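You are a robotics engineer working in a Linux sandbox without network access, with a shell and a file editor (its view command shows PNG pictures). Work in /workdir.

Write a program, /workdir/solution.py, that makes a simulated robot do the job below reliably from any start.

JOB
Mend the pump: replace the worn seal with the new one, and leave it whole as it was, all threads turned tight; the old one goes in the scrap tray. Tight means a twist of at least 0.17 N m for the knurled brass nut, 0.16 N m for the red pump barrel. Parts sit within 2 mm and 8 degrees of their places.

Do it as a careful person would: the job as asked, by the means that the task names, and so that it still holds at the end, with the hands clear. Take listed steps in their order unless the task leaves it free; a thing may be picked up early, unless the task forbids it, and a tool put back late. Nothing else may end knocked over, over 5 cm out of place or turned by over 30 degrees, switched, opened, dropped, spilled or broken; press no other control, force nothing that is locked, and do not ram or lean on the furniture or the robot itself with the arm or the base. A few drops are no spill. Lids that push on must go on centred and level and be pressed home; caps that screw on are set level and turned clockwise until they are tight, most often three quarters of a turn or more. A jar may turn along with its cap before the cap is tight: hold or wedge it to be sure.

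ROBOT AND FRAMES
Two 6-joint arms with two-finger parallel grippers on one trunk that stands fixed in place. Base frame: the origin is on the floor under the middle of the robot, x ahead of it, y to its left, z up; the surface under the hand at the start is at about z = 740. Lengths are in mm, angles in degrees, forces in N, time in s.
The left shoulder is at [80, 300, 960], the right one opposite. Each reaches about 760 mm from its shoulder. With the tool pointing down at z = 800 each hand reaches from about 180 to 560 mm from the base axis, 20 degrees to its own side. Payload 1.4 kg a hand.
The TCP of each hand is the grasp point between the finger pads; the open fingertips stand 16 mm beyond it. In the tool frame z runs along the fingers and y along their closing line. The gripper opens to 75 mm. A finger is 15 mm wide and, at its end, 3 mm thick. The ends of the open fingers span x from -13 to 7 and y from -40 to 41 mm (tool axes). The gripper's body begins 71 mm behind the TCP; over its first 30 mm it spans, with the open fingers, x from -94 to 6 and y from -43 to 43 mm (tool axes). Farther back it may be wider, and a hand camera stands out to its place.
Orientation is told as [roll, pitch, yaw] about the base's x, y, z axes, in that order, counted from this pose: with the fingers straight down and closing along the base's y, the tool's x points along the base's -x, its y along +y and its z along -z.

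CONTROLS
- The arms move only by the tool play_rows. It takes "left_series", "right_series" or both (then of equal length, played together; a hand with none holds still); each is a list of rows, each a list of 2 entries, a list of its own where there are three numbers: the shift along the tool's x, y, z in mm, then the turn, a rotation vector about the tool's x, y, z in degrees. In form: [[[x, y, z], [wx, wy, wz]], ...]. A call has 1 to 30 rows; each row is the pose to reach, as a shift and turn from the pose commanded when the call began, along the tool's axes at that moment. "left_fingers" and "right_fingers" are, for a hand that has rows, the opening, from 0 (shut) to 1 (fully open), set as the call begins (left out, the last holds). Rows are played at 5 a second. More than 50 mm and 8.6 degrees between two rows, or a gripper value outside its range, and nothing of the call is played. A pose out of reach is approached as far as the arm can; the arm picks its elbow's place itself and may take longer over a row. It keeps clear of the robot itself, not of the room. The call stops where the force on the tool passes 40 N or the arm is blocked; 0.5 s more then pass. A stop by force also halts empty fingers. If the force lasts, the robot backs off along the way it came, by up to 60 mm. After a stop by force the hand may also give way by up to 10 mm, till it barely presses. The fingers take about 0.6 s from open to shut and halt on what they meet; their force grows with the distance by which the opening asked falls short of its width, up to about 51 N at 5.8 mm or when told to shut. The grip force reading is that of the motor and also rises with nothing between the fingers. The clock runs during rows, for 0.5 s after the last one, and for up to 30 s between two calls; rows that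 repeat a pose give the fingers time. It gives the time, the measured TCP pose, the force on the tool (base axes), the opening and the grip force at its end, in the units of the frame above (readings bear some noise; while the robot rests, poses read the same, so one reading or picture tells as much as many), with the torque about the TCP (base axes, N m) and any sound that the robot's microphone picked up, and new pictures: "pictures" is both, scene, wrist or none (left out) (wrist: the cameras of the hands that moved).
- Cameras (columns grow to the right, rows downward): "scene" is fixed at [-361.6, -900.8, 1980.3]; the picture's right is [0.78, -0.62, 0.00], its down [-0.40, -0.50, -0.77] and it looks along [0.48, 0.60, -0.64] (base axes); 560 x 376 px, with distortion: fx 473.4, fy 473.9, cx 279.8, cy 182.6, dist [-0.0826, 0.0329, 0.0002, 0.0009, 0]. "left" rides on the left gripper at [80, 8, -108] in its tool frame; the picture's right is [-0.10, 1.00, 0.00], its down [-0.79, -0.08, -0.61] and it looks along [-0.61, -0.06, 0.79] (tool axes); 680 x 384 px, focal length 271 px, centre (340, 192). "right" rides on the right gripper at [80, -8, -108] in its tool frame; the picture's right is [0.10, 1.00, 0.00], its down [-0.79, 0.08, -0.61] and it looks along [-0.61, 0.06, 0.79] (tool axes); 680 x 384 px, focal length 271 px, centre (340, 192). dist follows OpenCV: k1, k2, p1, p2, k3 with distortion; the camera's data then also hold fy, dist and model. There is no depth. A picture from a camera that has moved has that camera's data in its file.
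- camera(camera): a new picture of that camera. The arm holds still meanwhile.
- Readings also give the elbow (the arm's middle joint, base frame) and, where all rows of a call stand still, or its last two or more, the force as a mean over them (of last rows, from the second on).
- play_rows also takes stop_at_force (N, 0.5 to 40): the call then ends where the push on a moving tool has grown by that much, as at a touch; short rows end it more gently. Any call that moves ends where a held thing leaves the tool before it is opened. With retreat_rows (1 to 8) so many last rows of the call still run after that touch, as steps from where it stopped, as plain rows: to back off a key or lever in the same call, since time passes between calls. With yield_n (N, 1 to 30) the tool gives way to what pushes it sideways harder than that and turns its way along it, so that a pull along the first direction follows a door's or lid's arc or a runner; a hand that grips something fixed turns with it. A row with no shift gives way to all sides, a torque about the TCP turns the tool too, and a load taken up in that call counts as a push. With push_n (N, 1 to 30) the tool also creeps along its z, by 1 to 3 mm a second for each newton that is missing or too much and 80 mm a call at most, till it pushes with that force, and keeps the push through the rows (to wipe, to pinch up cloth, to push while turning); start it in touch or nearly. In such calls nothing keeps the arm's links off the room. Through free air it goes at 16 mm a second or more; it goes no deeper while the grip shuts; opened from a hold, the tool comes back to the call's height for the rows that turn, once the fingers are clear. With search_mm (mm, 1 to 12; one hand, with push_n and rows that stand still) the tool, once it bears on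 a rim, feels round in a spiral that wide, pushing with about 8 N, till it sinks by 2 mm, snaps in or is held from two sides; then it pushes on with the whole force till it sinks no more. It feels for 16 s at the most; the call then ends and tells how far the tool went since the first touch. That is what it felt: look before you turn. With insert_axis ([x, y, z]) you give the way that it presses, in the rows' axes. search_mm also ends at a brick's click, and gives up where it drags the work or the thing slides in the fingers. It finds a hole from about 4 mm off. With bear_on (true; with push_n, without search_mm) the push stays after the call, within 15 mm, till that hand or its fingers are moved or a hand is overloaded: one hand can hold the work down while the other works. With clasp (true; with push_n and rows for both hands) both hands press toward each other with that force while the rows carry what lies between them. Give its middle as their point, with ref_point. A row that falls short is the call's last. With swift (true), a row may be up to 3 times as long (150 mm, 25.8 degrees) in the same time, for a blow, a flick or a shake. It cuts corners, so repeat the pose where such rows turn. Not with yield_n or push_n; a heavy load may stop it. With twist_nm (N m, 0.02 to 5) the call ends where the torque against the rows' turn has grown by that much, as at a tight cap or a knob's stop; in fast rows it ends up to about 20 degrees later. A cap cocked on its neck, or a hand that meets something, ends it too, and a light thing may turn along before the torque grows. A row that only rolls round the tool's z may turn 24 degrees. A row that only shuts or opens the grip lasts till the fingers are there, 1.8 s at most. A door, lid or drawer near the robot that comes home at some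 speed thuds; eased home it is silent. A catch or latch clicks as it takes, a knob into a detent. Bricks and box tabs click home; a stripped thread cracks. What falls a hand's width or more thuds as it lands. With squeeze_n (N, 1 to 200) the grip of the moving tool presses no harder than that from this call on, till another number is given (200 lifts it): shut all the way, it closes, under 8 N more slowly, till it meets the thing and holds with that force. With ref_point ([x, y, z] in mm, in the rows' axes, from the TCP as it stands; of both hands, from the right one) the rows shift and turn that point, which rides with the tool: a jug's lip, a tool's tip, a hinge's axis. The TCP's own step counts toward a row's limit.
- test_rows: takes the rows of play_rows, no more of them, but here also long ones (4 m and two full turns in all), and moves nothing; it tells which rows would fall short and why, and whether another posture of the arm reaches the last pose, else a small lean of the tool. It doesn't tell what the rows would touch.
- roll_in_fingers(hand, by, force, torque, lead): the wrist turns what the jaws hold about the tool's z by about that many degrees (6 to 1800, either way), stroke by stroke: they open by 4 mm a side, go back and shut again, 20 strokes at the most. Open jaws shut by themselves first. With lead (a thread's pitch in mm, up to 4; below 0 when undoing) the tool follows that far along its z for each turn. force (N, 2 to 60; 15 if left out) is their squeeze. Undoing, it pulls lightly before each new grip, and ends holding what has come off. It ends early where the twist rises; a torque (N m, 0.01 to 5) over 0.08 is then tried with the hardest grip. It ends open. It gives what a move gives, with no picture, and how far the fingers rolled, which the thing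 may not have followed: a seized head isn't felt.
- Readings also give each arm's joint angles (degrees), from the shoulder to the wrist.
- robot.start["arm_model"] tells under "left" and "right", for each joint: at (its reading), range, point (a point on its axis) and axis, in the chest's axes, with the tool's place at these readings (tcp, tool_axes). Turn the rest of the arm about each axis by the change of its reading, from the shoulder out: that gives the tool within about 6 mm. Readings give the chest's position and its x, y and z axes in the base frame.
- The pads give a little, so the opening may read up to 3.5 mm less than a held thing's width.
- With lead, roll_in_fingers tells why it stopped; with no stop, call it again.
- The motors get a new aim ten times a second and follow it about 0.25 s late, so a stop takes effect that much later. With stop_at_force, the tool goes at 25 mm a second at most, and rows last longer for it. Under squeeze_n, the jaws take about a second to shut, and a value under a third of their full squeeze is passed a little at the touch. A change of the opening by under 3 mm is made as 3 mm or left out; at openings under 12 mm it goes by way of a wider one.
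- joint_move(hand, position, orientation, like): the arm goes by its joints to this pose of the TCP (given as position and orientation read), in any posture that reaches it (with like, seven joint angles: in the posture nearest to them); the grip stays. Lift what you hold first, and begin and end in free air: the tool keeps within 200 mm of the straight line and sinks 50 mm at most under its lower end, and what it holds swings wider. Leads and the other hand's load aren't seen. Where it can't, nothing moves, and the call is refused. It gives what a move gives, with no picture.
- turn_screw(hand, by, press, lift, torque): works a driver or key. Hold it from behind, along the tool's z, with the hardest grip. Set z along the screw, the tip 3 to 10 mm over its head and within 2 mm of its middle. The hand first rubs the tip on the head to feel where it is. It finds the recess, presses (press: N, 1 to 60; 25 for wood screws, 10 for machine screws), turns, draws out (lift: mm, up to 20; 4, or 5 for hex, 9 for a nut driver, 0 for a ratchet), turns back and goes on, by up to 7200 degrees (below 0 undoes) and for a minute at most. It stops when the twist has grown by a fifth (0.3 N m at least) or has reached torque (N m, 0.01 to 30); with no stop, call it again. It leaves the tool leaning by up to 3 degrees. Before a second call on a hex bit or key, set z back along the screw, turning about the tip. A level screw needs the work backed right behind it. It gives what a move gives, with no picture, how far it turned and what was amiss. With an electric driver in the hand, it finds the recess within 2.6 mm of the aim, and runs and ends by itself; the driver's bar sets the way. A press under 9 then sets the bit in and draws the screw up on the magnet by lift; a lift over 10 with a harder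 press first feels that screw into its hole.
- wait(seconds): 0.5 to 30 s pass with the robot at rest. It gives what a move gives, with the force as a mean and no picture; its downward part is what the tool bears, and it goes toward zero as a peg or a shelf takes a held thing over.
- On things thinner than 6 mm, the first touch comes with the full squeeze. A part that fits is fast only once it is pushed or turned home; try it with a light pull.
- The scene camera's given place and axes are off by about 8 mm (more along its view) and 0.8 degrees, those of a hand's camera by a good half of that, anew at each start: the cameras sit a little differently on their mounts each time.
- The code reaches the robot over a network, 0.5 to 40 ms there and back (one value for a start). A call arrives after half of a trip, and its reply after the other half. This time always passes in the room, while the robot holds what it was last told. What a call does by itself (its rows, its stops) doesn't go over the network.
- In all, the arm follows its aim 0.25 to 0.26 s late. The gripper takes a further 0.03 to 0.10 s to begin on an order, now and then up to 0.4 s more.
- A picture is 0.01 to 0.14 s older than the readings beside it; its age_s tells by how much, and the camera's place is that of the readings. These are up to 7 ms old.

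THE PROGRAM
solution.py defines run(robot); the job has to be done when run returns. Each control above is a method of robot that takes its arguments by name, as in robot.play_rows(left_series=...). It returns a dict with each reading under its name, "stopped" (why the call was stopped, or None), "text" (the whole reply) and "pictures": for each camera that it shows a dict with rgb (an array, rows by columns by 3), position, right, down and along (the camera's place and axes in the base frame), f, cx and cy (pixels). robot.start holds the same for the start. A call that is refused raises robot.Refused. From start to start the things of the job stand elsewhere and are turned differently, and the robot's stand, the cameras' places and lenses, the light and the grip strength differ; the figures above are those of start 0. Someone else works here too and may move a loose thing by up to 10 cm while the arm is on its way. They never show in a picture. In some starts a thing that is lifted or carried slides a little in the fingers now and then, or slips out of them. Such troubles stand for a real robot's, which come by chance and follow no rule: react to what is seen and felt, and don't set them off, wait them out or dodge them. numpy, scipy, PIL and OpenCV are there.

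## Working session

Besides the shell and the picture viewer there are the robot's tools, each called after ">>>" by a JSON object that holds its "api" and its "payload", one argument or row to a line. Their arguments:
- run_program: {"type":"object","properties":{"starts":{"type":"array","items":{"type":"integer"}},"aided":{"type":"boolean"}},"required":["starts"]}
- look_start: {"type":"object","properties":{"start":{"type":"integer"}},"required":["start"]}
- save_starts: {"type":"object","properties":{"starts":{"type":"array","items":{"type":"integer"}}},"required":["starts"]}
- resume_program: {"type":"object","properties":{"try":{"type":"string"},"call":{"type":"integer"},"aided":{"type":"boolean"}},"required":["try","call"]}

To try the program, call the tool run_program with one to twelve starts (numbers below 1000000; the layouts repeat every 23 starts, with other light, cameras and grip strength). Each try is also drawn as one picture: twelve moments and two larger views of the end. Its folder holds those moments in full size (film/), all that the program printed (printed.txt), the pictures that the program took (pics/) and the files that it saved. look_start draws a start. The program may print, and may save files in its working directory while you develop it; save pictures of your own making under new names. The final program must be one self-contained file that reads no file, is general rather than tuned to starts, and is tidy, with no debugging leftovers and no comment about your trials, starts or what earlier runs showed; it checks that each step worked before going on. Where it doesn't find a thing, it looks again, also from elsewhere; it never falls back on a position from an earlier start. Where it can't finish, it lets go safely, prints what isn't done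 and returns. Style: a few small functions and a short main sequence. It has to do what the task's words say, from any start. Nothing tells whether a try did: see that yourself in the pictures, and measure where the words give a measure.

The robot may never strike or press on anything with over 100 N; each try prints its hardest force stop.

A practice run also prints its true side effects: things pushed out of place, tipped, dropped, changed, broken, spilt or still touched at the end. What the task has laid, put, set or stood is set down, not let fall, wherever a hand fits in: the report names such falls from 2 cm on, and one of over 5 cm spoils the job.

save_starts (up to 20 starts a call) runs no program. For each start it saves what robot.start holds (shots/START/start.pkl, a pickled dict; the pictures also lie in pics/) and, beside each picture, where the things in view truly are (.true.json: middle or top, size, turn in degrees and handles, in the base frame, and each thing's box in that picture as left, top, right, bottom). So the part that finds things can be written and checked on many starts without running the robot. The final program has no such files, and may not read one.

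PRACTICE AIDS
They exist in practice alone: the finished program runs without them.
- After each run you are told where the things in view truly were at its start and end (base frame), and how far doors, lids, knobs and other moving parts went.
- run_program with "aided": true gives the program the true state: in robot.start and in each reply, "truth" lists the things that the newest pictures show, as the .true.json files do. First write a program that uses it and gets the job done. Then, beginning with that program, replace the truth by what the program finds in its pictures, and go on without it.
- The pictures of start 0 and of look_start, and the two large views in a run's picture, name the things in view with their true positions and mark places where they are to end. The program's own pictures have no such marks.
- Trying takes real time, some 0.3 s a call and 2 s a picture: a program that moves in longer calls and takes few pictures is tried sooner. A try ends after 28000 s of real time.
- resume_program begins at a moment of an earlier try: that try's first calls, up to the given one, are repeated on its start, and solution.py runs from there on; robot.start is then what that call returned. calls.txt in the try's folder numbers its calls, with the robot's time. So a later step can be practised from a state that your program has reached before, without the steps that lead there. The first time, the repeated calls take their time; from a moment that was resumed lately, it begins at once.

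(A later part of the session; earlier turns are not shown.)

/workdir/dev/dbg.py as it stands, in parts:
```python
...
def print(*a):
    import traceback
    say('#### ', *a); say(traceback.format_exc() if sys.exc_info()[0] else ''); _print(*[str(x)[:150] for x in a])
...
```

```bash
cd /workdir/dev; cat p3_job.py; cat build.sh final.sh sub.py
```

```text
# ---------------------------------------------------------------- the bench

SIDE_YAW = -5


class Bench:
    """What is where: the pump, the parts on it, and the loose things on the table."""

    OUTLOOKS = [((300, 290, 215), -10, 8), ((330, 130, 235), -25, 15), ((390, -10, 215), -45, 15),
                ((440, 270, 200), -25, 22), ((330, 30, 215), 20, 15), ((420, 330, 200), -75, 15)]
    PLACES = box(np.arange(220, 680, 4), np.arange(-260, 440, 4), TABLE)

    def __init__(self, hand, watcher):
        self.hand, self.watcher = hand, watcher
        self.mounted = {part: part.seat for part in (WORN, SPREADER, NUT, BARREL)}
        self.poses = {}

    def on_axis(self, z, yaw=SIDE_YAW):
        return upright(self.poses[PUMP].p + UP * z, yaw)

    def off_axis(self, pose):
        return norm((pose.p - self.poses[PUMP].p)[:2])

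    def travel(self, pose, opening=None):
        self.hand.travel(pose, 198 if BARREL in self.mounted else 162, opening)

    def pump_bodies(self):
        parts = [body for part, z in self.mounted.items() for body in placed(part.bodies, Pose(UP * z))]
        return PUMP.bodies + STUD + parts

    def anchor(self, view, degrees=3.0, span=22):
        """Corrects the view's camera pose by the pump, and tells whether the pump was seen."""
        seen, share = view.fit(self.pump_bodies(), self.poses[PUMP], 12, degrees, span)
        if share > .5:
            view.camera = self.poses[PUMP] @ seen.inv() @ view.camera
        return share > .5

    def side_view(self):
        view = self.watcher.look()
        view.masks += view.hulls(fingers(self.hand.width, [-1]) + PALM, self.hand.pose)
        return view

    def locate(self, degrees=3.0, hand=None):
        """Corrects a hand's pose by the pump, and returns the view that did."""
        hand = hand or self.hand
        for span in (22, 45, 90):
            view = self.side_view() if hand is self.watcher else hand.look()
            if self.anchor(view, degrees, span):
                hand.correct(view.camera @ hand.mount.inv())
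                return view
        raise Setback('the pump is not seen')

    def watch(self):
        """Brings the other hand, fingers shut, to where its camera sees the rod from the side."""
        for yaw in range(85, 40, -10):
            post = self.on_axis(195, yaw) @ upright((-275, 0, 0), -30) @ Pose((124, 0, 0)) @ grasp(0, 30)
            if self.watcher.reaches(post):
                break
        self.watcher.go(post, opening=0)
        for _ in range(2):
            self.locate(hand=self.watcher)

    def unwatch(self):
        self.watcher.go(upright((310, -360, TABLE)) @ grasp(200, 0))

    def sight(self):
        """Where the held part's foot is from the foot of the pump, as the two cameras see it."""
        hand, near, side = self.hand, self.locate(1), self.side_view()
        near.load = []
        tilt = 2 if hand.held is BARREL else .01
        found, share = near.fit(hand.held.pinched(hand.width), hand.part, 3, (tilt, tilt, .01), 0, side)
        if share > .5:
            hand.hold = found.inv() @ hand.pose
        return hand.part.p - self.poses[PUMP].p

    def gauge(self, part):
        """Notes at what height the part sits on the rod, if it is there, be it askew on its end."""
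        views, (points, colour) = (self.locate(1), self.side_view()), part.marks[0]
        self.mounted.pop(part, None)
        for view in views:
            view.masks += view.hulls(SEAL.bodies, self.on_axis(SEAL.seat)) if part is SPREADER else []
        found, share = best(views[0].fit(part.bodies, self.on_axis(z), (.3, .3, 4), .01, 0, views[1])
                            for z in np.arange(part.seat, STUD_TOP + 1, 4.5))
        if share > .45:
            self.mounted[part] = found.p[2] - TABLE
        elif all(view.shows(colour, self.on_axis(STUD_TOP - 2) @ points).mean() > .4 for view in views):
            self.mounted[part] = STUD_TOP - 2

    def outlooks(self):
        for (x, y, z), yaw, lean in self.OUTLOOKS:
            self.travel(upright((x, y, TABLE), yaw) @ grasp(z, lean), None if self.hand.held else 75)
            yield self.hand.look()

    def find_pump(self):
        hand = self.hand
        for view in self.outlooks():
            guess, score = view.search(PUMP.marks, self.PLACES)
            seen, share = view.fit(self.pump_bodies(), guess, 25, 6, 20) if score > .25 else (None, 0)
            if share > .6:
                break
        else:
            raise Trouble('the pump is not found')
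        self.poses[PUMP] = upright([*seen.p[:2], TABLE], bearing(seen.R[:, 0]))
        hand.correct(self.poses[PUMP] @ seen.inv() @ hand.pose)
        far_read, far_true = hand.read.p, hand.pose.p
        self.travel(self.on_axis(198, hand.arm.outward(seen.p)) @ Pose((-20, 0, 0)) @ grasp(0, 22))
        self.locate()
        slew = bearing(far_read - hand.read.p) - bearing(far_true - hand.pose.p)
        shift = upright(hand.read.p * [1, 1, 0], slew) @ Pose(hand.pose.p * [-1, -1, 0])
        self.poses[PUMP], true = shift @ self.poses[PUMP], shift @ hand.pose
        hand.twist = Pose((-44, 0, 0)) @ upright((0, 0, 0), angle(hand.read.R.T @ true.R)[2]) @ Pose((44, 0, 0))
        hand.correct(true)

    def spot(self, thing, views):
        """Notes where the views show a loose thing, near its last place if it has one, and tells whether they do."""
        near = norm(self.PLACES - self.poses[thing].p, axis=1) < 120 if thing in self.poses else slice(None)
        pose, score = best(view.search(thing.marks, self.PLACES[near]) for view in views)
        if score > .45:
            self.poses[thing] = pose
        return score > .45

    def survey(self, wanted):
        """Looks over the table, from one outlook after another, until the wanted thing is seen."""
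        views = []
        for view in self.outlooks():
            self.anchor(view)
            views.append(view)
            if len(views) > 1 and self.spot(wanted, views):
                break
        else:
            self.poses.pop(wanted, None)
            if not self.spot(wanted, views):
                raise Trouble(f'the {wanted.name} is not found')
        for thing in {TRAY, SEAL} - {wanted, self.hand.held, *self.mounted}:
            self.spot(thing, views)
        return views

    def bulk(self, *others):
        """Middles, radii and heights of all things but those named."""
        rows = np.array([[*(pose @ np.array([x, y, 0]))[:2], radius, height] for thing, pose in self.poses.items()
                         if thing not in others for x, y, radius, height in thing.bulk])
        return rows[:, :2], rows[:, 2], rows[:, 3]

    def approach(self, point, holds, opening, *others):
        """A frame at the point and a hold with which the hand comes down to it unhindered."""
        hand, (middles, radii, heights) = self.hand, self.bulk(*others)

        def gap(pose):
            points = (pose @ envelope(opening))[:, None]
            return np.maximum(norm(points[..., :2] - middles, axis=2) - radii, points[..., 2] - TABLE - heights).min()

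        for rooms in ((35, 22, 12), (4,)):
            for hold, room, yaw in product(holds, rooms, sorted(range(-105, 106, 15), key=abs)):
                frame = upright(point, hand.arm.outward(point) + yaw)
                pose = frame @ hold
                if gap(pose) > room and hand.reaches(pose) and all(
                        gap(hand.arm.drawn_in(pose.moved(UP * z))) > room for z in (60, 110)):
                    return frame, hold
        raise Setback('there is no free way for the hand')

    def free_place(self, part):
        """A bare place on the table, away from other things."""
        views = self.survey(TRAY)
        places = box(np.arange(320, 440, 10), np.arange(-40, 380, 10), TABLE)
        around = places[:, None] + lathe((5, 0), (22, 0), (40, 0), (60, 0), n=12)
        places = places[np.any([view.shows('wood', around) for view in views], axis=0).all(1)]
        if not len(places):
            raise Setback(f'there is no free place for the {part.name}')
        middles, radii, heights = self.bulk(part)
        room = norm(places[:, None, :2] - middles, axis=2) - radii - .7 * np.maximum(heights, part.bulk[0][3])
        liked = self.poses[PUMP].p + ([-80, 260, 0] if part is BARREL else [-150, 0, 0])
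        return places[np.argmax(np.minimum(room.min(1), 50) - .15 * norm(places - liked, axis=1))]

    def recheck(self, thing, close=False):
        """Looks at a loose thing from near by and tells how far it is from where it was thought to be."""
        view, before = self.hand.look(), self.poses[thing]
        least = .35 if close or self.spot(thing, [view]) else .75
        pose, share = best(view.fit(thing.bodies, guess, (10, 10, 3), (.7, .7, 5), 30 if thing is TRAY else 12)
                           for guess in {before, self.poses[thing]})
        self.poses[thing] = upright(pose.p, bearing(pose.R[:, 0])) if share > least else before
        return norm(((pose.p - before.p) @ view.camera.R)[:2 if close else 3]) if share > least else np.inf


# ---------------------------------------------------------------- at the table

def lip_is_up(view, pose):
    """Whether the new seal lies the right way up: its hollow is darker than its lip."""
    light = lambda *profile: np.median(view.sample(view.rgb[..., 1], pose @ lathe(*profile)))
    return light((6, 10), (9, 10)) < .85 * light((13.2, 10))


def pick(bench, part):
    """Takes a loose part from the table."""
    hand, opening, lost = bench.hand, part.width + 20, part not in bench.poses
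    for _ in range(8):
        if lost:
            bench.survey(part)
        frame, hold = bench.approach(bench.poses[part].p, [grasp(part.tips, lean) for lean in part.leans], opening, part)
        over = lambda z: Pose(bench.poses[part].p + UP * z, frame.R) @ hold
        bench.travel(over(100 if part is BARREL else 65), opening)
        moved = bench.recheck(part)
        lost = moved == np.inf
        if moved > 25:
            continue
        hand.go(over(18), mm=15)
        if bench.recheck(part, close=True) > 10:
            continue
        hand.settle(over(14 if part.tips < 3 else 0), 2)
        if bench.recheck(part, close=True) > 5:
            continue
        if part is SEAL and not lip_is_up(hand.look(), bench.poses[part]):
            raise Setback('the new seal lies upside down')
        if part.tips < 3:
            hand.go(over(-6), mm=4)
            hand.relax()
        if hand.grip(part, grasp(part.tips, lean_of(frame.inv() @ hand.pose)), part.pinch):
            hand.go(over(40), mm=12)
            hand.look()
            if hand.holds_well():
                del bench.poses[part]
                return
            lay(bench, Pose(bench.poses[part].p, frame.R))
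        hand.release(opening)
    raise Trouble(f'the {part.name} cannot be taken')


def lay(bench, frame):
    """Lowers the held part till it or the fingertips bear on what is below, lets go, and sees that it stays."""
    hand, part = bench.hand, bench.hand.held
    over = lambda z: frame.moved(UP * z) @ hand.hold
    low = max(0, frame.p[2] - (over(0) @ envelope(0))[:, 2].min())
    hand.go(over(low - 6), mm=4)
    hand.relax()
    hand.release(part.width + (20 if part is BARREL else 12))
    hand.go(over(80 if part is BARREL else 60), mm=12)
    bench.poses[part] = upright(frame.p)
    if bench.recheck(part, close=True) > 20:
        raise Setback(f'the {part.name} is not where it was laid')


def set_down(bench, frame):
    above = frame.moved(UP * 32) @ bench.hand.hold
    bench.travel(above)
    bench.hand.settle(above, 5)
    bench.hand.look()
    lay(bench, frame)


def park(bench, place):
    part = bench.hand.held
    set_down(bench, bench.approach(place, [bench.hand.hold], part.width + 20, part)[0])


def scrap(bench):
    """Lays the held seal in the tray."""
    hand, holds, lost = bench.hand, [grasp(WORN.tips, lean) for lean in WORN.leans], TRAY not in bench.poses
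    for _ in range(5):
        if lost:
            bench.survey(TRAY)
        frame, hold = bench.approach(bench.poses[TRAY].p + UP * 4, holds, 42, TRAY, WORN)
        bench.travel(frame.moved(UP * 55) @ hold)
        moved = bench.recheck(TRAY)
        if moved < 25:
            return set_down(bench, Pose(bench.poses[TRAY].p + UP * 4, frame.R) @ hold @ hand.hold.inv())
        lost = moved == np.inf
    raise Trouble('the scrap tray is not found')


# ---------------------------------------------------------------- at the pump

TIGHT = .28  # N m, over what the turning hand reads before the part seats


def foot(bench):
    """Height of the held part's foot above the table."""
    return bench.hand.part.p[2] - TABLE


def slide(bench, z, **options):
    """Moves the held part straight up or down, till its foot is at that height."""
    hand = bench.hand
    goal = hand.as_true(hand.goal)
    hand.go(goal.moved(UP * (TABLE + z - (goal @ hand.hold.inv()).p[2])), **options)


def reach_for(bench, part):
    """Brings the open fingers down round a part on the pump."""
    top = 190 if BARREL in bench.mounted else 154
    bench.travel(bench.on_axis(top + 16 - part.rod_hold.p[2]) @ part.rod_hold, part.width + 24)
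    bench.locate()
    bench.hand.go(bench.on_axis(bench.mounted[part] + 2) @ part.rod_hold, mm=12)


def seize(bench, part, yaw=SIDE_YAW):
    """Grips a part on the pump; the open fingers are already near it."""
    hand, z = bench.hand, bench.mounted[part]
    for within in (2.5 if part.pitch else 1, 1, 1, 1):
        bench.locate()
        hand.settle(bench.on_axis(z, yaw) @ part.rod_hold, within)
        if hand.grip(part, part.rod_hold):
            return
        z += 1.5 * np.sign(hand.width - part.width)
        hand.release(part.width + 24)
    raise Setback(f'the {part.name} cannot be gripped')


def stroke(bench, part, hold):
    """The clockwise and the anticlockwise end of the widest turning stroke, and the thread's advance in it."""
    yaws = bench.hand.arm.outward(bench.poses[PUMP].p) + np.arange(-75, 76, 15)
    yaws = [yaw for yaw in yaws if bench.hand.reaches(bench.on_axis(part.seat + part.travel + 12, yaw) @ hold)]
    if len(yaws) < 4:
        raise Setback('the pump is out of reach')
    return yaws[0], yaws[-1], part.pitch * (yaws[-1] - yaws[0]) / 360


def swing(bench, z, hold, yaw, **options):
    """Turns the hand about the rod."""
    hand = bench.hand
    now = bearing((hand.as_true(hand.goal) @ hold.inv()).R[:, 0])
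    yaws = np.linspace(now, yaw, 2 + int(abs(yaw - now) / 16))[1:]
    hand.go(*[bench.on_axis(z, yaw) @ hold for yaw in yaws], degrees=8.2, **options)


def follows(bench, z, lift=15):
    """Whether the gripped part follows a light pull."""
    before = foot(bench)
    slide(bench, z + lift, mm=7)
    if foot(bench) > before + .5 * lift - 1.5:
        return True
    slide(bench, z, mm=7)
    return False


def unscrew(bench, part):
    """Turns the part, stroke by stroke, till it follows a light pull."""
    first, last, advance = stroke(bench, part, part.rod_hold)
    for done in np.arange(bench.mounted[part] - part.seat + advance, 1.7 * part.travel, advance):
        swing(bench, bench.mounted[part], part.rod_hold, first)
        seize(bench, part, first)
        z = bench.mounted[part] = part.seat + min(done, part.travel)
        late = done > .6 * part.travel
        swing(bench, z, part.rod_hold, last, twist_nm=.4 if late else 2)
        if late and follows(bench, z, 15 if done < 1.2 * part.travel else 30):
            slide(bench, z + 28, mm=7)
            bench.hand.look()
            if foot(bench) > z + 10:
                return swing(bench, z + 28, part.rod_hold, SIDE_YAW)
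        bench.hand.release(part.width + 24)
    raise Setback(f'the {part.name} does not come loose')


def ease_out(bench):
    """Lifts the spreader to the rod's end; while the worn seal clings to it, it is pressed back and rocked."""
    hand, seat = bench.hand, bench.on_axis(SPREADER.seat - 2)
    bench.watch()
    for tilt in (6, 7, 8, 9):
        slide(bench, STUD_TOP - 2, mm=6)
        bench.gauge(WORN)
        if bench.mounted.get(WORN, np.inf) < foot(bench) - 11:
            return bench.unwatch()
        bench.mounted[WORN] = WORN.seat
        hand.go(seat @ hand.hold, mm=4, push=8)
        hand.go(*[seat.moved(0, (tilt * k, 0, 0)) @ hand.hold for k in (1, 1, -1, -1, 1, 1, -.6, -.6, 0)], push=4)
    raise Setback('the worn seal clings to the spreader')


def withdraw(bench, part):
    """Lifts the held part clear of the rod."""
    for z in (165, 170, 185, 205):
        slide(bench, z, mm=8)
        if bench.hand.stopped:
            break
        bench.hand.look()
        if foot(bench) > 149:
            bench.mounted.pop(part, None)
            return
    raise Setback(f'the {part.name} does not come off')


def draw_off(bench, part):
    """Frees a part on the pump and takes it off the rod."""
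    reach_for(bench, part)
    unscrew(bench, part) if part.pitch else seize(bench, part)
    if part is SPREADER:
        ease_out(bench)
    withdraw(bench, part)


def seal_is_round(hand):
    """The loose seal gives to the lightest grip; squeezed with the rod's end in its hole, it turns round."""
    return hand.held is SEAL and hand.width > SEAL.width - 1.3


def sits_well(bench):
    """Whether the held part sits in the fingers so that it can be put on the rod."""
    hand = bench.hand
    return (hand.holds_well() and not seal_is_round(hand)
            and 8 < lean_of(hand.hold) < 31 and hand.reaches(bench.on_axis(162) @ hand.hold))


def fetch(bench, part):
    """Brings a loose part over the rod; if it sits badly in the fingers, it is set down and taken anew."""
    hand = bench.hand
    for _ in range(4):
        if not hand.held:
            pick(bench, part)
        bench.travel(bench.on_axis(162) @ hand.hold)
        hand.look()
        if sits_well(bench):
            return
        hand.clench()
        bench.unwatch()
        park(bench, bench.free_place(part))
    raise Trouble(f'the {part.name} does not stay in the fingers')


def centre(bench, top):
    """Trims the held part till it hovers over what reaches up to that height, and tells how high it is over it."""
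    hand = bench.hand
    for attempt in range(9):
        offset, arc = bench.sight() - UP * top, hand.leverage(hand.q)[:, 1]
        height, towards = offset[2], lambda z: arc * z / arc[2] - offset
        caught = height < -2.5 or seal_is_round(hand)
        if height < 7 and norm(towards(height)) < (3 if caught else .35 + .1 * attempt):
            return height
        if norm(offset[:2]) > 12:
            break
        hand.trim(towards(height) * [1, 1, 0] if 1.5 < height < 7 else towards(max(4.5, height / 2)), free=height > 1.5)
    return 0


def land(bench, part):
    """Starts the held part on the rod, and tells whether it sits centred there."""
    hand, (top, deeper) = bench.hand, (SEAL_TOP, 8) if part is BARREL else (STUD_TOP, 2)
    bench.sight()
    hand.go(bench.on_axis(STUD_TOP + 21) @ hand.hold)
    hand.settle(bench.on_axis(STUD_TOP + 16) @ hand.hold, 2.5)
    if part is BARREL:
        centre(bench, NUT_TOP)
    height = centre(bench, top)
    for squeeze in (5, 5, 7.5, 7.5):
        with suppress(Setback):  # once it rests on the rod's end, the seal may lie loose between the fingers
            hand.sink(max(0, height) + deeper)
        hand.held = part
        *aside, height = bench.sight() - UP * top
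        if norm(aside) > 3:
            break
        if part is SEAL and norm(aside) < 1.5 and height < .8:
            hand.clench(squeeze)
        if seal_is_round(hand) if part is SEAL else height < 2:
            return part in (SEAL, BARREL) or norm(aside) < 1.7
    return False


def press(bench, z):
    """Moves the held part down to that height. Where it sticks, it is pushed harder, and all but the seal are shivered on."""
    hand, seal = bench.hand, bench.hand.held is SEAL
    push, step, tries = 4, 1, 7 if seal else 4
    while foot(bench) > z + (7 if seal else 2.5) and tries and bench.off_axis(hand.part) < 6:
        before = foot(bench)
        hand.go(bench.on_axis(max(z, before - step)) @ hand.hold, mm=4, push=push)
        bench.locate(1)
        step = 25 if foot(bench) < before - 3 else 1
        if step == 1:
            push, tries = push + {SEAL: 4, BARREL: 2}.get(hand.held, 0), tries - 1
        if step == 1 and not seal:
            hand.trim(bench.sight() * [-1, -1, 0] - 2 * UP, free=False)
    home = tries > 0 and bench.off_axis(hand.part) < 6
    for push in (max(20, push + 4), 12, 3) if home and seal else (4, 2):
        hand.go(bench.on_axis(z if home else foot(bench)) @ hand.hold, push=push)
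    bench.locate(1)
    return home


def lower_barrel(bench):
    """Eases the barrel over the seal, down to just above its thread."""
    if not press(bench, 105):
        return False
    slide(bench, 68, mm=8)
    bench.sight()
    return True


def push_home(bench, part):
    """Presses the held part down the rod, starts its thread if it has one, and tells whether it is on for good."""
    hand, z = bench.hand, part.seat + part.travel
    hand.clench()
    if hand.width < part.width - 3.5:  # the seal squashes unless the rod is in it
        return False
    home = press(bench, z)
    if not part.pitch:
        return foot(bench) < STUD_TOP - 7 and bench.off_axis(hand.part) < 6
    if home:
        bench.unwatch()
        swing(bench, z, hand.hold, stroke(bench, part, hand.hold)[0], push=4, twist_nm=.3)
        if not follows(bench, z):
            return True
        swing(bench, z + 20, hand.hold, SIDE_YAW)
    return False


def slip_on(bench, part):
    """Slides the part down the rod, from the table or from where it has stuck."""
    hand = bench.hand
    for _ in range(4):
        if part in bench.mounted:
            reach_for(bench, part)
            seize(bench, part)
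        else:
            fetch(bench, part)
        bench.watch()
        started = part in bench.mounted or land(bench, part) and (part is not BARREL or lower_barrel(bench))
        if started and push_home(bench, part):
            bench.mounted[part] = min(bench.mounted.get(part, np.inf), part.seat + part.travel)
            return
        hand.clench()
        hand.relax()
        withdraw(bench, part)
    raise Setback(f'the {part.name} does not go on')


def tighten(bench, z, idle):
    """Turns on in small steps while the twist rises, and tells whether it has come to TIGHT."""
    hand = bench.hand
    yaw = bearing(hand.part.R[:, 0])
    for step in range(1, 31):
        hand.go(bench.on_axis(z, yaw - 1.25 * step) @ hand.hold)
        hand.play([hand.aim] * 4)
        twist = hand.torque[2] - idle
        if twist > TIGHT:
            print(f'The {hand.held.name} is tight, at {twist:.2f} N m.')
            return True
        if twist < .06 and step > 5:
            break
    return False


def screw_down(bench, part):
    """Runs the part down its thread, stroke by stroke, and turns it tight."""
    hand, hold, idle = bench.hand, part.rod_hold, []
    first, last, advance = stroke(bench, part, hold)
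    for _ in np.arange(0, 1.7 * part.travel, advance):
        z = bench.mounted[part] = max(part.seat, bench.mounted[part] - advance)
        hand.release(part.width + 24)
        swing(bench, z, hold, last)
        seize(bench, part, last)
        swing(bench, z, hold, first, twist_nm=.25)
        if not hand.stopped:
            idle.append(hand.torque[2])
        elif tighten(bench, z, np.median(idle or [.12])):
            return
    raise Setback(f'the {part.name} does not come tight')


def inspect(bench, part):
    """Lets go, steps back, and sees where on the rod the part sits."""
    hand = bench.hand
    hand.relax()
    hand.release(part.width + 24)
    swing(bench, 0, bench.on_axis(0, bearing(-hand.pose.R[:, 0])).inv() @ hand.pose, SIDE_YAW)
    bench.mounted.setdefault(part, part.seat)
    bench.travel(bench.on_axis(202 if part is BARREL else 165) @ grasp(0, 22))
    bench.watch()
    bench.gauge(part)
    bench.unwatch()


# ---------------------------------------------------------------- the steps of the job

def take_off(bench, part):
    """Takes a part off the pump and lays it aside, the worn seal in the tray."""
    if part is WORN and not bench.hand.held and part not in bench.mounted:
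        pick(bench, part)
    elif part not in bench.mounted and not bench.hand.held:
        return
    place = None if part is WORN else bench.free_place(part)
    if part in bench.mounted:
        draw_off(bench, part)
    scrap(bench) if part is WORN else park(bench, place)


def put_on(bench, part):
    """Puts a part on the pump, tight if it has a thread, and sees that it sits home."""
    slip_on(bench, part)
    if part.pitch:
        screw_down(bench, part)
    inspect(bench, part)
    proud = bench.mounted.get(part, np.inf) - part.seat
    if proud > (1.5 if part.pitch else 4):
        raise Setback(f'the {part.name} is not home')
    print(f'The {part.name} is on, {abs(proud):.1f} mm from its place.')


def recover(bench, part):
    """After a setback: finds out whether the part is on the rod, in the fingers or on the table."""
    hand = bench.hand
    bench.unwatch()
    if hand.held and part not in bench.mounted and (foot(bench) > 146 or bench.off_axis(hand.part) > 15):
        park(bench, bench.free_place(part))
    elif bench.off_axis(hand.pose) < 35 and part not in bench.poses:
        inspect(bench, part)
    elif part not in bench.mounted:
        hand.release(part.width + 20)
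        bench.poses.setdefault(part, upright([*hand.pose.p[:2], TABLE]))


def persist(step, bench, part):
    """Does a step, and after a setback takes it up again."""
    for attempt in range(5):
        try:
            if attempt:
                recover(bench, part)
            return step(bench, part)
        except Setback as setback:
            print(f'Setback: {setback}')
    raise Trouble(f'the {part.name} keeps going wrong')


def prepare(bench):
    for hand, side in ((bench.watcher, -1), (bench.hand, 1)):
        for x, y in ((290, 320), (270, 260), (270, 380)):
            hand.go(upright((x, y * side, TABLE)) @ grasp(130, -6), opening=75)
            if hand.calibrate():
                break
    bench.unwatch()
    bench.find_pump()
    bench.watch()
    bench.unwatch()


def stand_clear(bench):
    """Lays down what the hand still holds, and takes both hands away."""
    hand = bench.hand
    with suppress(Trouble, hand.robot.Refused):
        if hand.held:
            recover(bench, hand.held)
    with suppress(Trouble, hand.robot.Refused):
        bench.unwatch()
        next(bench.outlooks())


def run(robot):
    bench = Bench(Hand(robot, 'left'), Hand(robot, 'right'))
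    steps = [(take_off, part) for part in (BARREL, NUT, SPREADER, WORN)]
    steps += [(put_on, part) for part in (SEAL, SPREADER, NUT, BARREL)]
    try:
        prepare(bench)
        while steps:
            persist(steps[0][0], bench, steps[0][1])
            del steps[0]
        print('The pump is mended.')
    except (Trouble, robot.Refused) as trouble:
        print(f'Stopped: {trouble}. Not done:', ', '.join(f"{step.__name__.replace('_', ' ')} the {part.name}" for step, part in steps))
    stand_clear(bench)
#!/bin/bash
# build.sh [main file]
cd /workdir/dev; cat p1_base.py p2_hand.py p3_job.py dbg.py $1 > ../solution.py; cd ..; python -c "import solution"
#!/bin/bash
cd /workdir/dev; cat p1_base.py p2_hand.py p3_job.py > ../solution.py; cd ..; python -c "import solution"; wc -l solution.py
def sub(f, a, b):
    s=open(f).read(); assert s.count(a)==1, (f, a, s.count(a)); open(f,'w').write(s.replace(a,b))
def fun(f, name, new, indent=''):
    """replace a whole function"""
    import re
    s=open(f).read()
    m=re.search(rf'^{indent}def {name}\(.*?(?=\n\n{"" if indent else chr(10)}{indent}\S|\n\n\n\S|\Z)', s, re.S|re.M)
    assert m, name
    open(f,'w').write(s[:m.start()]+new.strip('\n')+s[m.end():]+('\n' if m.end()==len(s) else ''))
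```

```bash
cd /workdir/dev; cat dbg.py; cat s.sh w.sh x.sh; ls ../runs | tail -30; cat ../runs/058_start106/printed.txt | head -40
```

```text
import pickle, sys, copy as _copy, time as _time
LOG, PICS, SNAP, OUT = [], [], [], []
np.set_printoptions(suppress=True, linewidth=200)
THINGS = {t.name: t for t in (SEAL, WORN, SPREADER, NUT, BARREL, PUMP, TRAY)}
ROBOT = {}
def _tag(depth=2):
    fr = sys._getframe(depth); names = []
    while fr and len(names) < 3 and fr.f_code.co_name != 'run':
        n = fr.f_code.co_name
        if n not in ('play', 'note', '<module>', 'main', 'run', 'wrapped', '<lambda>', '<genexpr>', 'best') and not n.startswith('_'): names.append(n)
        fr = fr.f_back
    return '<'.join(names)
def say(*a):
    OUT.append(' '.join(str(np.round(x, 2)) if isinstance(x, (np.ndarray, float, np.floating)) else str(x) for x in a))
def _truth(r):
    return {t['name'].split()[-1] if 'seal' not in t['name'] else t['name']: (t['centre'], t['yaw'], t['tilt']) for t in r.get('truth', []) if any(w in t['name'] for w in ('seal', 'spreader', 'nut', 'barrel', 'scrap tray'))}
_note = Hand.note
def _note2(h, r):
    _note(h, r)
    aim = getattr(h, 'aim', h.read)
    LOG.append(dict(tag=_tag(), side=h.side, r={k: v for k, v in r.items() if k not in ('pictures', 'truth', 'arm_model')}, aim=(aim.p, aim.R), pose=(h.pose.p, h.pose.R), goal=getattr(h, 'goal', aim).p))
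    e = Rotation.from_matrix(h.pose.R @ DOWN).as_euler('xyz', degrees=True)
    part = f" part={np.round((h.pose @ h.hold.inv()).p - [0, 0, TABLE], 1)}" if h.held else ''
    say(f"{r['time']:6.1f} {h.side[0]} {_tag():24s} p={np.round(h.pose.p, 1)} o={np.round(e, 1)} miss={np.round(getattr(h, 'goal', aim).p - h.read.p, 1)} F={r[h.side + '_force']} Tz={h.torque[2]} w={h.width} g={r[h.side + '_gripper_force']}{part}")
    extra = [l for l in r['text'].split('\n') if not l.startswith(('left_', 'right_', 'time', 'chest', 'left joints allow', 'right joints allow', 'stops so far', 'taken', 'truth'))]
    if extra: say('       !', ' | '.join(extra)[:300])
Hand.note = _note2
class Spy:
    def __init__(s, robot): s.r, s.start, s.n, s.Refused = robot, robot.start, 0, robot.Refused
    def __getattr__(s, k):
        def f(**kw):
            s.n += 1; s.last = getattr(s.r, k)(**kw); return s.last
        return f
_look = Hand.look
def _look2(h, **kw):
    before = h.hold
    v = _look(h, **kw); r = h.robot.last; pic = dict(r['pictures'][h.side])
    pic['rgb'] = cv2.imencode('.jpg', pic['rgb'][..., ::-1], [cv2.IMWRITE_JPEG_QUALITY, 97, cv2.IMWRITE_JPEG_SAMPLING_FACTOR, cv2.IMWRITE_JPEG_SAMPLING_FACTOR_444])[1].tobytes()
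    PICS.append(dict(side=h.side, pic=pic, camera=(v.camera.p, v.camera.R), read=(h.read.p, h.read.R), mount=(h.mount.p, h.mount.R), gain=h.gain, width=float(h.width), t=LOG[-1]['r']['time'], tag=_tag(), truth=_truth(r),
                     held=h.held and h.held.name, hold=h.held and (before.p, before.R), masks=v.masks, load=v.load, fits=ROBOT.pop('fits', [])))
    t = _truth(r).get(h.held.name) if h.held else None
    say(f'       pic {len(PICS) - 1} {_tag()}', *(['hold', h.hold.inv().p, angle(h.hold.R @ DOWN), 'part', (h.pose @ h.hold.inv()).p - [0, 0, TABLE], 'truth', t] if h.held else []))
    return v
Hand.look = _look2
_fit = View.fit
def _fit2(v, bodies, guess, mm, degrees, span, *others):
    pose, share = _fit(v, bodies, guess, mm, degrees, span, *others)
    rel = v.camera.inv() @ pose
    rec = dict(bodies=[(np.float32(b[0]), b[1], b[2]) for b in bodies], rel=(rel.p, rel.R), share=share, guess=(guess.p, guess.R), camera=(v.camera.p, v.camera.R), args=(mm, degrees, span))
    tag = _tag()
    (ROBOT.setdefault('fits', []) if tag.startswith('look') else PICS[-1 - len(others)]['fits']).append(rec)
    for o in others:
        rel = o.camera.inv() @ pose; PICS[-1]['fits'].append(dict(rec, rel=(rel.p, rel.R), camera=(o.camera.p, o.camera.R))); PICS[-1]['masks'] = o.masks
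    say('         fit', tag.split('<')[0], share, 'd', pose.p - guess.p, angle(pose.R @ guess.R.T))
    return pose, share
View.fit = _fit2
_search = View.search
def _search2(v, marks, places):
    pose, score = _search(v, marks, places)
    name = [n for n, t in THINGS.items() if t.marks is marks]
    if score > .2: say('         search', *name, float(score), pose.p[:2], round(bearing(pose.R[:, 0])), 'truth', PICS[-1]['truth'].get({'scrap tray': 'tray', 'pump': 'barrel'}.get(name[0], name[0])))
    return pose, score
View.search = _search2
_correct = Hand.correct
def _correct2(h, true):
    _correct(h, true); say('         error', h.error.p, angle(h.error.R), 'true', h.pose.p)
Hand.correct = _correct2
def _hand_state(h):
    P = lambda p: p and (p.p.tolist(), p.R.tolist())
    return dict(poses={k: P(getattr(h, k)) for k in ('error', 'twist', 'aim', 'goal', 'mount', 'hold')}, lead=h.lead.tolist(), sag=h.sag.tolist(), gain=np.array(h.gain).tolist(), held=h.held and h.held.name)
def snap(bench, name):
    h = bench.hand; P = lambda p: p and (p.p.tolist(), p.R.tolist())
    SNAP.append(dict(name=name, calls=h.robot.n, time=LOG[-1]['r']['time'], **_hand_state(h), watcher=_hand_state(bench.watcher),
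                     mounted={k.name: float(z) for k, z in bench.mounted.items()}, things={k.name: P(p) for k, p in bench.poses.items()}))
    say('==== SNAP', name, LOG[-1]['r']['time'])
def restore(robot, S):
    P = lambda p: p and Pose(p[0], np.array(p[1])); hands = []
    for side, T in (('left', S), ('right', S.get('watcher'))):
        if side not in robot.start.get('pictures', {}):
            robot.start.setdefault('pictures', {})[side] = robot.camera(camera=side)['pictures'][side]
        h = Hand(robot, side); hands.append(h)
        if T:
            for k, p in T['poses'].items(): setattr(h, k, P(p))
            h.lead, h.gain, h.held = np.array(T['lead']), np.array(T['gain']), THINGS.get(T['held'])
            h.sag = np.array(T.get('sag', np.zeros(6)))
    b = Bench(*hands)
    b.mounted = {THINGS[k]: z for k, z in S['mounted'].items()}; b.poses = {THINGS[k]: P(p) for k, p in S['things'].items()}
    return b
_sight = Bench.sight
def _sight2(b):
    o = _sight(b); h = b.hand
    say('   SIGHT', o, 'tilt', angle(h.part.R @ upright((0, 0, 0), bearing(h.part.R[:, 0])).R.T)[:2], 'hold', h.hold.inv().p, 'truth', PICS[-1]['truth'].get(h.held.name) or PICS[-2]['truth'].get(h.held.name)); return o
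Bench.sight = _sight2
_gauge = Bench.gauge
def _gauge2(b, part):
    o = _gauge(b, part); say('   GAUGE', part.name, float(b.mounted.get(part, -1)), 'truth', PICS[-1]['truth'].get(part.name) or PICS[-2]['truth'].get(part.name)); return o
Bench.gauge = _gauge2
def _stage(name):
    f = globals().get(name)
    def wrapped(bench, *a, **k):
        snap(bench, name + ' ' + ' '.join(getattr(x, 'name', '') for x in a)); return f(bench, *a, **k)
    wrapped.__name__ = name
    if f: globals()[name] = wrapped
for _n in ('take_off', 'put_on', 'land', 'screw_down', 'recover', 'ease_out'): _stage(_n)
_print = print
def print(*a):
    import traceback
    say('#### ', *a); say(traceback.format_exc() if sys.exc_info()[0] else ''); _print(*[str(x)[:150] for x in a])
_run = globals().get('run')
def run(robot):
    import traceback
    t = _time.time(); spy = Spy(robot)
    try: (globals().get('main') or _run)(spy)
    except Exception: say(traceback.format_exc()); _print(traceback.format_exc()[-200:])
    finally:
        pickle.dump(dict(log=LOG, pics=PICS, snaps=SNAP, ncalls=spy.n), open('log.pkl', 'wb')); open('trace.txt', 'w').write('\n'.join(OUT) + '\n')
        _print('real', round(_time.time() - t), 'cpu', round(_time.process_time()), 'pics', len(PICS), 'last', SNAP and SNAP[-1]['name'])
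#!/bin/bash
# s.sh run : one line per stage, with setbacks and gauges
for r in /workdir/runs/$1*; do echo "== $(basename $r)"; grep -E "SNAP|####|GAUGE|heard|! stopped" $r/trace.txt | grep -v _gauge | grep -vE "SNAP (slip_on|lower_b|ease_out)" | sed -E 's/ +/ /g; s/==== SNAP //; s/truth \(\[[^,]*,[^,]*, ([^]]*)\], [^,]*, ([0-9]*)\)/T\1 t\2/; s/; the commanded.*//; s/\(left hand\)//; s/\.0,/,/g; s/stopped in row [0-9]+ : the//; s/take_off/off/; s/put_on/on/; s/ GAUGE [a-z ]*/G /; s/#### Setback: the/SB/; s/torque grew.*/tq/; s/screw_down [a-z]*/screw/; s/ ([0-9]+)\.[0-9]$/ \1/' | cut -c1-60 | tr '\n' '|' | cut -c1-${2:-900}; done
#!/bin/bash
# w.sh run t0 t1 [chars]: very compact trace with grip force
r=$(ls -d /workdir/runs/$1* | sort | head -1)
awk -v a=$2 -v b=$3 '/^ *[0-9]+\.[0-9] [lr] /{t=$1} t>=a && t<=b' $r/trace.txt | grep -E "^ *[0-9]+\.[0-9] l |SIGHT|GAUGE|####|  ! " | sed -E 's/ +/ /g; s/\[ /[/g; s/ \]/]/g; s/ l / /; s/ p=\[[^]]*\]//; s/ o=\[[^]]*\]//; s/ miss=\[[^]]*\]//; s/F=\[[^,]*,[^,]*, ([^]]*)\]/F\1/; s/ Tz=[-0-9.]*//; s/ tilt \[[^]]*\]//; s/ hold \[[^]]*\]//; s/ truth \(\[([^]]*)\], [^,]*, ([0-9]*)\)/ T \1 t\2/; s/\.0,/,/g; s/ part=\[[^ ]* [^ ]* ([^]]*)\]/ z\1/; s/shiver<//; s/(<[a-z_]+)+//; s/ w=/ w/; s/ g=([0-9]+)\.[0-9]/ g\1/; s/SIGHT/S/; s/([0-9]\.[0-9])[0-9]/\1/g; s/; the commanded.*//; s/\.0 t/ t/' | tr '\n' '|' | cut -c1-${4:-3000}; echo
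#!/bin/bash
# x.sh run t0 t1 [chars]: compact trace with positions, searches and fits
r=$(ls -d /workdir/runs/$1* | sort | head -1)
awk -v a=$2 -v b=$3 '/^ *[0-9]+\.[0-9] [lr] /{t=$1} t>=a && t<=b' $r/trace.txt | grep -E "^ *[0-9.]+ l |search |fit (rech|look)|truth|pic .*recheck|####|  ! " | sed -E 's/ +/ /g; s/\[ /[/g; s/ \]/]/g; s/ l / /; s/ miss=\[[^]]*\]//; s/ o=\[[^]]*\]//; s/ Tz=\S+//; s/(<[a-z_]+)+//; s/F=\[[^,]*,[^,]*, ([^]]*)\]/F\1/; s/(fit .* d \[[^]]*\]).*/\1/; s/fit recheck/fit/; s/ recheck$//; s/ g=0\.[0-9]//; s/\.0,/,/g; s/([0-9]\.[0-9])[0-9]([] ])/\1\2/g' | cut -c1-140 | tr '\n' '|' | cut -c1-${4:-2500}; echo
054_start26
054_start27
054_start29
054_start31
054_start32
054_start34
054_start37
054_start38
054_start39
054_start42
055_start27
056_start34
057_start100
057_start101
057_start102
057_start103
057_start104
057_start105
057_start106
057_start107
057_start108
057_start109
057_start110
057_start111
058_start100
058_start102
058_start104
058_start105
058_start106
058_start107
The new seal is on, 0.4 mm from its place.
Setback: the spreader is not home
Setback: the spreader is not home
Setback: the spreader is not home
The spreader is on, 0.1 mm from its place.
The nut is tight, at 0.32 N m.
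The nut is on, 0.3 mm from its place.
The barrel is tight, at 0.46 N m.
The barrel is on, 0.2 mm from its place.
The pump is mended.
real 1341 cpu 31 pics 273 last screw_down barrel
```

```bash
cd /workdir/runs; grep -h -A14 "gauge" 058_start*/trace.txt | grep -i "gauge" | head -80 | cut -c1-200
```

```text
       pic 52 locate<gauge<ease_out hold [ 5.83 -0.04 27.68] [  0. -15.   0.] part [476.69 156.69 134.85] truth ([477.0, 155.0, 881.0], -42.0, 1)
       pic 53 side_view<gauge<ease_out
         fit gauge 0.71 d [ 0.01  0.   -0.02] [-0.  0.  0.]
         fit gauge 0.71 d [ 0.01  0.   -4.52] [-0.  0.  0.]
         fit gauge 0.37 d [0.53 0.12 0.3 ] [0. 0. 0.]
         fit gauge 0.37 d [ 0.53  0.13 -4.19] [0. 0. 0.]
         fit gauge 0.36 d [ 0.52  0.14 -8.69] [0. 0. 0.]
         fit gauge 0.3 d [-0.18  0.46  4.94] [-0.  0. -0.]
   GAUGE worn seal 114.98 truth ([477.0, 155.0, 860.0], -82.0, 0)
       pic 90 locate<gauge<inspect
       pic 91 side_view<gauge<inspect
         fit gauge 0.75 d [-0.16 -0.01  0.31] [ 0. -0. -0.]
         fit gauge 0.75 d [-0.17 -0.01 -4.18] [ 0. -0. -0.]
         fit gauge 0.75 d [-0.17 -0.01 -8.67] [ 0. -0. -0.]
         fit gauge 0.14 d [-0.33  0.31 -3.88] [-0. -0.  0.]
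         fit gauge 0.12 d [ 0.51 -0.11 -2.81] [ 0. -0.  0.]
         fit gauge 0.16 d [0.2  0.21 2.15] [ 0.  0. -0.]
   GAUGE new seal 115.31 truth ([477.0, 155.0, 860.0], 120.0, 0)
       pic 120 locate<gauge<inspect
       pic 121 side_view<gauge<inspect
         fit gauge 0.89 d [-0.23 -0.04  0.06] [ 0. -0. -0.]
         fit gauge 0.89 d [-0.24 -0.04 -4.43] [ 0. -0. -0.]
         fit gauge 0.89 d [-0.23 -0.04 -8.93] [ 0. -0. -0.]
         fit gauge 0.18 d [-0.16 -0.3   2.74] [ 0. -0. -0.]
         fit gauge 0.23 d [0.14 0.17 0.09] [-0. -0. -0.]
         fit gauge 0.19 d [-0.13 -0.32 -2.09] [ 0. -0. -0.]
   GAUGE spreader 118.06 truth ([476.0, 155.0, 866.0], -41.0, 0)
       pic 158 locate<gauge<inspect
       pic 159 side_view<gauge<inspect
         fit gauge 0.92 d [-0.    0.    0.41] [ 0.  0. -0.]
         fit gauge 0.92 d [-0.01  0.   -4.08] [ 0.  0. -0.]
   GAUGE nut 134.41 truth ([477.0, 155.0, 878.0], -53.0, 0)
       pic 205 locate<gauge<inspect
       pic 206 side_view<gauge<inspect
         fit gauge 0.93 d [0.46 0.01 0.05] [-0. -0. -0.]
         fit gauge 0.93 d [ 0.46  0.02 -4.45] [-0. -0. -0.]
         fit gauge 0.93 d [ 0.46  0.02 -8.94] [-0. -0. -0.]
         fit gauge 0.48 d [ 0.56  0.04 -1.93] [-0.  0. -0.]
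         fit gauge 0.48 d [0.52 0.1  1.71] [-0.  0. -0.]
         fit gauge 0.48 d [ 0.51  0.11 -2.78] [-0.  0. -0.]
         fit gauge 0.35 d [ 0.52  0.04 -2.12] [-0. -0. -0.]
         fit gauge 0.32 d [ 0.59  0.07 -2.24] [-0.  0. -0.]
         fit gauge 0.29 d [0.54 0.08 0.24] [-0.  0. -0.]
         fit gauge 0.28 d [0.57 0.06 2.23] [-0.  0. -0.]
         fit gauge 0.29 d [ 0.58  0.06 -2.33] [-0.  0. -0.]
         fit gauge 0.24 d [0.64 0.22 2.92] [-0.  0. -0.]
         fit gauge 0.25 d [0.5  0.11 2.25] [ 0.  0. -0.]
         fit gauge 0.26 d [ 0.5   0.11 -2.23] [ 0.  0. -0.]
         fit gauge 0.2 d [ 0.43  0.28 -0.01] [-0. -0. -0.]
         fit gauge 0.18 d [ 0.39  0.27 -0.07] [ 0.  0. -0.]
         fit gauge 0.17 d [-0.12  0.77 -0.31] [-0.  0.  0.]
         fit gauge 0.14 d [-0.23  0.75 -0.39] [-0.  0. -0.]
         fit gauge 0.18 d [-0.43  0.63 -1.  ] [ 0. -0.  0.]
         fit gauge 0.18 d [-0.42  0.54  2.15] [-0. -0. -0.]
         fit gauge 0.21 d [-0.42  0.59 -1.72] [-0. -0.  0.]
   GAUGE barrel 50.06 truth ([477.0, 155.0, 854.0], -16.0, 0)
       pic 52 locate<gauge<ease_out hold [ 3.48  0.   27.11] [  0. -15.   0.] part [477.53  99.61 136.28] truth ([477.0, 105.0, 883.0], -89.0, 1)
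       pic 53 side_view<gauge<ease_out
         fit gauge 0.73 d [ 0.02 -0.01 -0.1 ] [-0.  0.  0.]
         fit gauge 0.75 d [ 0.01 -0.01 -4.58] [-0.  0.  0.]
         fit gauge 0.41 d [ 0.34 -0.04  0.41] [ 0.  0. -0.]
         fit gauge 0.41 d [ 0.33 -0.03 -4.08] [ 0.  0. -0.]
         fit gauge 0.42 d [ 0.32 -0.03 -8.56] [ 0.  0. -0.]
         fit gauge 0.35 d [-0.31  0.24  5.83] [-0.  0.  0.]
   GAUGE worn seal 114.92 truth ([477.0, 105.0, 860.0], -90.0, 1)
       pic 50 locate<gauge<ease_out hold [ 3.48  0.   27.11] [  0. -15.   0.] part [477.56 100.24 135.82] truth ([477.0, 106.0, 882.0], -90.0, 1)
       pic 51 side_view<gauge<ease_out
         fit gauge 0.75 d [-0.02  0.01  0.09] [-0.  0. -0.]
         fit gauge 0.75 d [-0.03  0.01 -4.41] [-0.  0. -0.]
         fit gauge 0.47 d [0.15 0.38 0.75] [-0.  0. -0.]
         fit gauge 0.47 d [ 0.15  0.39 -3.74] [-0.  0. -0.]
         fit gauge 0.47 d [ 0.14  0.38 -8.23] [-0.  0. -0.]
         fit gauge 0.33 d [ 0.36 -0.07  8.61] [-0.  0. -0.]
   GAUGE worn seal 115.09 truth ([477.0, 105.0, 860.0], -90.0, 1)
       pic 86 locate<gauge<inspect
       pic 87 side_view<gauge<inspect
         fit gauge 0.92 d [-0.28  0.01  0.39] [ 0. -0.  0.]
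         fit gauge 0.92 d [-0.28  0.   -4.1 ] [ 0. -0.  0.]
         fit gauge 0.92 d [-0.29  0.   -8.6 ] [ 0. -0.  0.]
         fit gauge 0.15 d [-0.1   0.26 -3.42] [-0. -0. -0.]
```

```bash
cd /workdir/dev; cat > t_gauge.py <<'E'
import glob,re,collections
rows=collections.defaultdict(list)
for f in sorted(glob.glob('/workdir/runs/0[45]*/trace.txt')):
    sh=[]
    for l in open(f):
        if 'fit gauge' in l: sh.append(float(l.split()[2]))
        if 'GAUGE' in l:
            m=re.match(r'\s*GAUGE ([a-z ]+) (-?[\d.]+) truth (.*)',l)
            if m and sh:
                t=eval(m.group(3))
                rows[m.group(1)].append((max(sh),float(m.group(2)),t and (t[0][2]-740,t[2]),f.split('/')[3]))
            sh=[]
for k,v in rows.items():
    print(k,len(v))
    for r in sorted(v,key=lambda r:r[0])[:12]: print('   ',r)
E
python t_gauge.py; grep -n "SNAP\|####" ../runs/058_start106/trace.txt | cut -c1-100
```

```text
worn seal 69
    (0.36, -1.0, (120.0, 0), '045_start13')
    (0.41, -1.0, (120.0, 0), '045_start13')
    (0.42, -1.0, (120.0, 0), '045_start13')
    (0.43, -1.0, (131.0, 3), '040_start9')
    (0.45, -1.0, (120.0, 0), '045_start13')
    (0.54, 124.48, (129.0, 0), '042_start9')
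    (0.55, 115.21, (123.0, 1), '040_start9')
    (0.55, 124.19, (129.0, 0), '042_start9')
    (0.55, 130.93, (127.0, 0), '045_start15')
    (0.55, 135.13, (132.0, 2), '054_start29')
    (0.55, 132.98, (138.0, 1), '054_start29')
    (0.56, 126.21, (132.0, 0), '042_start9')
new seal 48
    (0.16, -1.0, (5.0, 0), '051_start42')
    (0.22, -1.0, (5.0, 0), '045_start12')
    (0.22, -1.0, (12.0, 40), '045_start12')
    (0.23, -1.0, (5.0, 0), '052_start5')
    (0.24, 139.0, (143.0, 38), '045_start10')
    (0.24, -1.0, (5.0, 0), '051_start23')
    (0.26, -1.0, (11.0, 32), '045_start14')
    (0.28, -1.0, (16.0, 39), '045_start20')
    (0.28, -1.0, (5.0, 0), '045_start8')
    (0.28, 139.0, (142.0, 53), '052_start5')
    (0.29, -1.0, (5.0, 0), '048_start5')
    (0.41, -1.0, (123.0, 12), '046_start5')
spreader 41
    (0.44, -1.0, (126.0, 0), '058_start106')
    (0.49, 123.85, (132.0, 4), '058_start106')
    (0.51, 117.89, (126.0, 0), '058_start106')
    (0.53, 117.96, (126.0, 0), '045_start14')
    (0.53, 124.17, (132.0, 5), '058_start106')
    (0.53, 117.86, (126.0, 0), '058_start106')
    (0.54, 118.15, (126.0, 0), '051_start20')
    (0.55, 123.52, (132.0, 4), '058_start106')
    (0.57, 118.34, (126.0, 0), '058_start104')
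    (0.59, 118.15, (126.0, 0), '054_start27')
    (0.59, 124.49, (132.0, 5), '058_start106')
    (0.62, 118.17, (126.0, 0), '054_start32')
nut 32
    (0.82, 134.78, (138.0, 0), '054_start26')
    (0.84, 134.33, (138.0, 0), '058_start105')
    (0.85, 134.51, (138.0, 0), '054_start34')
    (0.87, 134.35, (138.0, 0), '051_start25')
    (0.87, 134.17, (138.0, 0), '051_start28')
    (0.87, 134.34, (138.0, 0), '054_start38')
    (0.87, 134.38, (138.0, 0), '058_start107')
    (0.88, 134.36, (138.0, 0), '051_start21')
    (0.88, 134.29, (138.0, 0), '058_start104')
    (0.89, 134.28, (138.0, 0), '045_start17')
    (0.89, 134.31, (138.0, 0), '051_start10')
    (0.89, 134.35, (138.0, 0), '051_start13')
barrel 33
    (0.77, 50.18, (114.0, 0), '058_start105')
    (0.8, 50.2, (114.0, 0), '051_start13')
    (0.8, 50.21, (114.0, 0), '051_start45')
    (0.81, 50.25, (114.0, 0), '051_start30')
    (0.83, 50.23, (114.0, 0), '045_start17')
    (0.84, 50.02, (114.0, 0), '051_start12')
    (0.84, 54.62, (118.0, 0), '054_start27')
    (0.85, 49.83, (114.0, 0), '058_start104')
    (0.85, 50.23, (114.0, 0), '058_start106')
    (0.87, 49.74, (114.0, 0), '045_start14')
    (0.9, 50.2, (114.0, 0), '051_start20')
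    (0.91, 50.26, (114.0, 0), '054_start32')
39:==== SNAP take_off barrel 21.4
145:==== SNAP take_off nut 175.1
310:==== SNAP take_off spreader 426.2
336:==== SNAP ease_out  449.9
371:==== SNAP take_off worn seal 469.6
406:==== SNAP put_on new seal 505.7
437:==== SNAP land new seal 528.5
550:####  The new seal is on, 0.4 mm from its place.
552:==== SNAP put_on spreader 568.8
580:==== SNAP land spreader 587.7
713:####  Setback: the spreader is not home
724:==== SNAP recover spreader 636.1
750:==== SNAP put_on spreader 648.7
853:####  Setback: the spreader is not home
864:==== SNAP recover spreader 691.7
890:==== SNAP put_on spreader 704.3
950:####  Setback: the spreader is not home
961:==== SNAP recover spreader 730.2
987:==== SNAP put_on spreader 743.1
1037:####  The spreader is on, 0.1 mm from its place.
1039:==== SNAP put_on nut 766.7
1069:==== SNAP land nut 787.7
1130:==== SNAP screw_down nut 819.9
1257:####  The nut is tight, at 0.32 N m.
1279:####  The nut is on, 0.3 mm from its place.
1281:==== SNAP put_on barrel 1060.0
1310:==== SNAP land barrel 1083.5
1456:==== SNAP screw_down barrel 1147.0
1529:####  The barrel is tight, at 0.46 N m.
1570:####  The barrel is on, 0.2 mm from its place.
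1572:####  The pump is mended.
```

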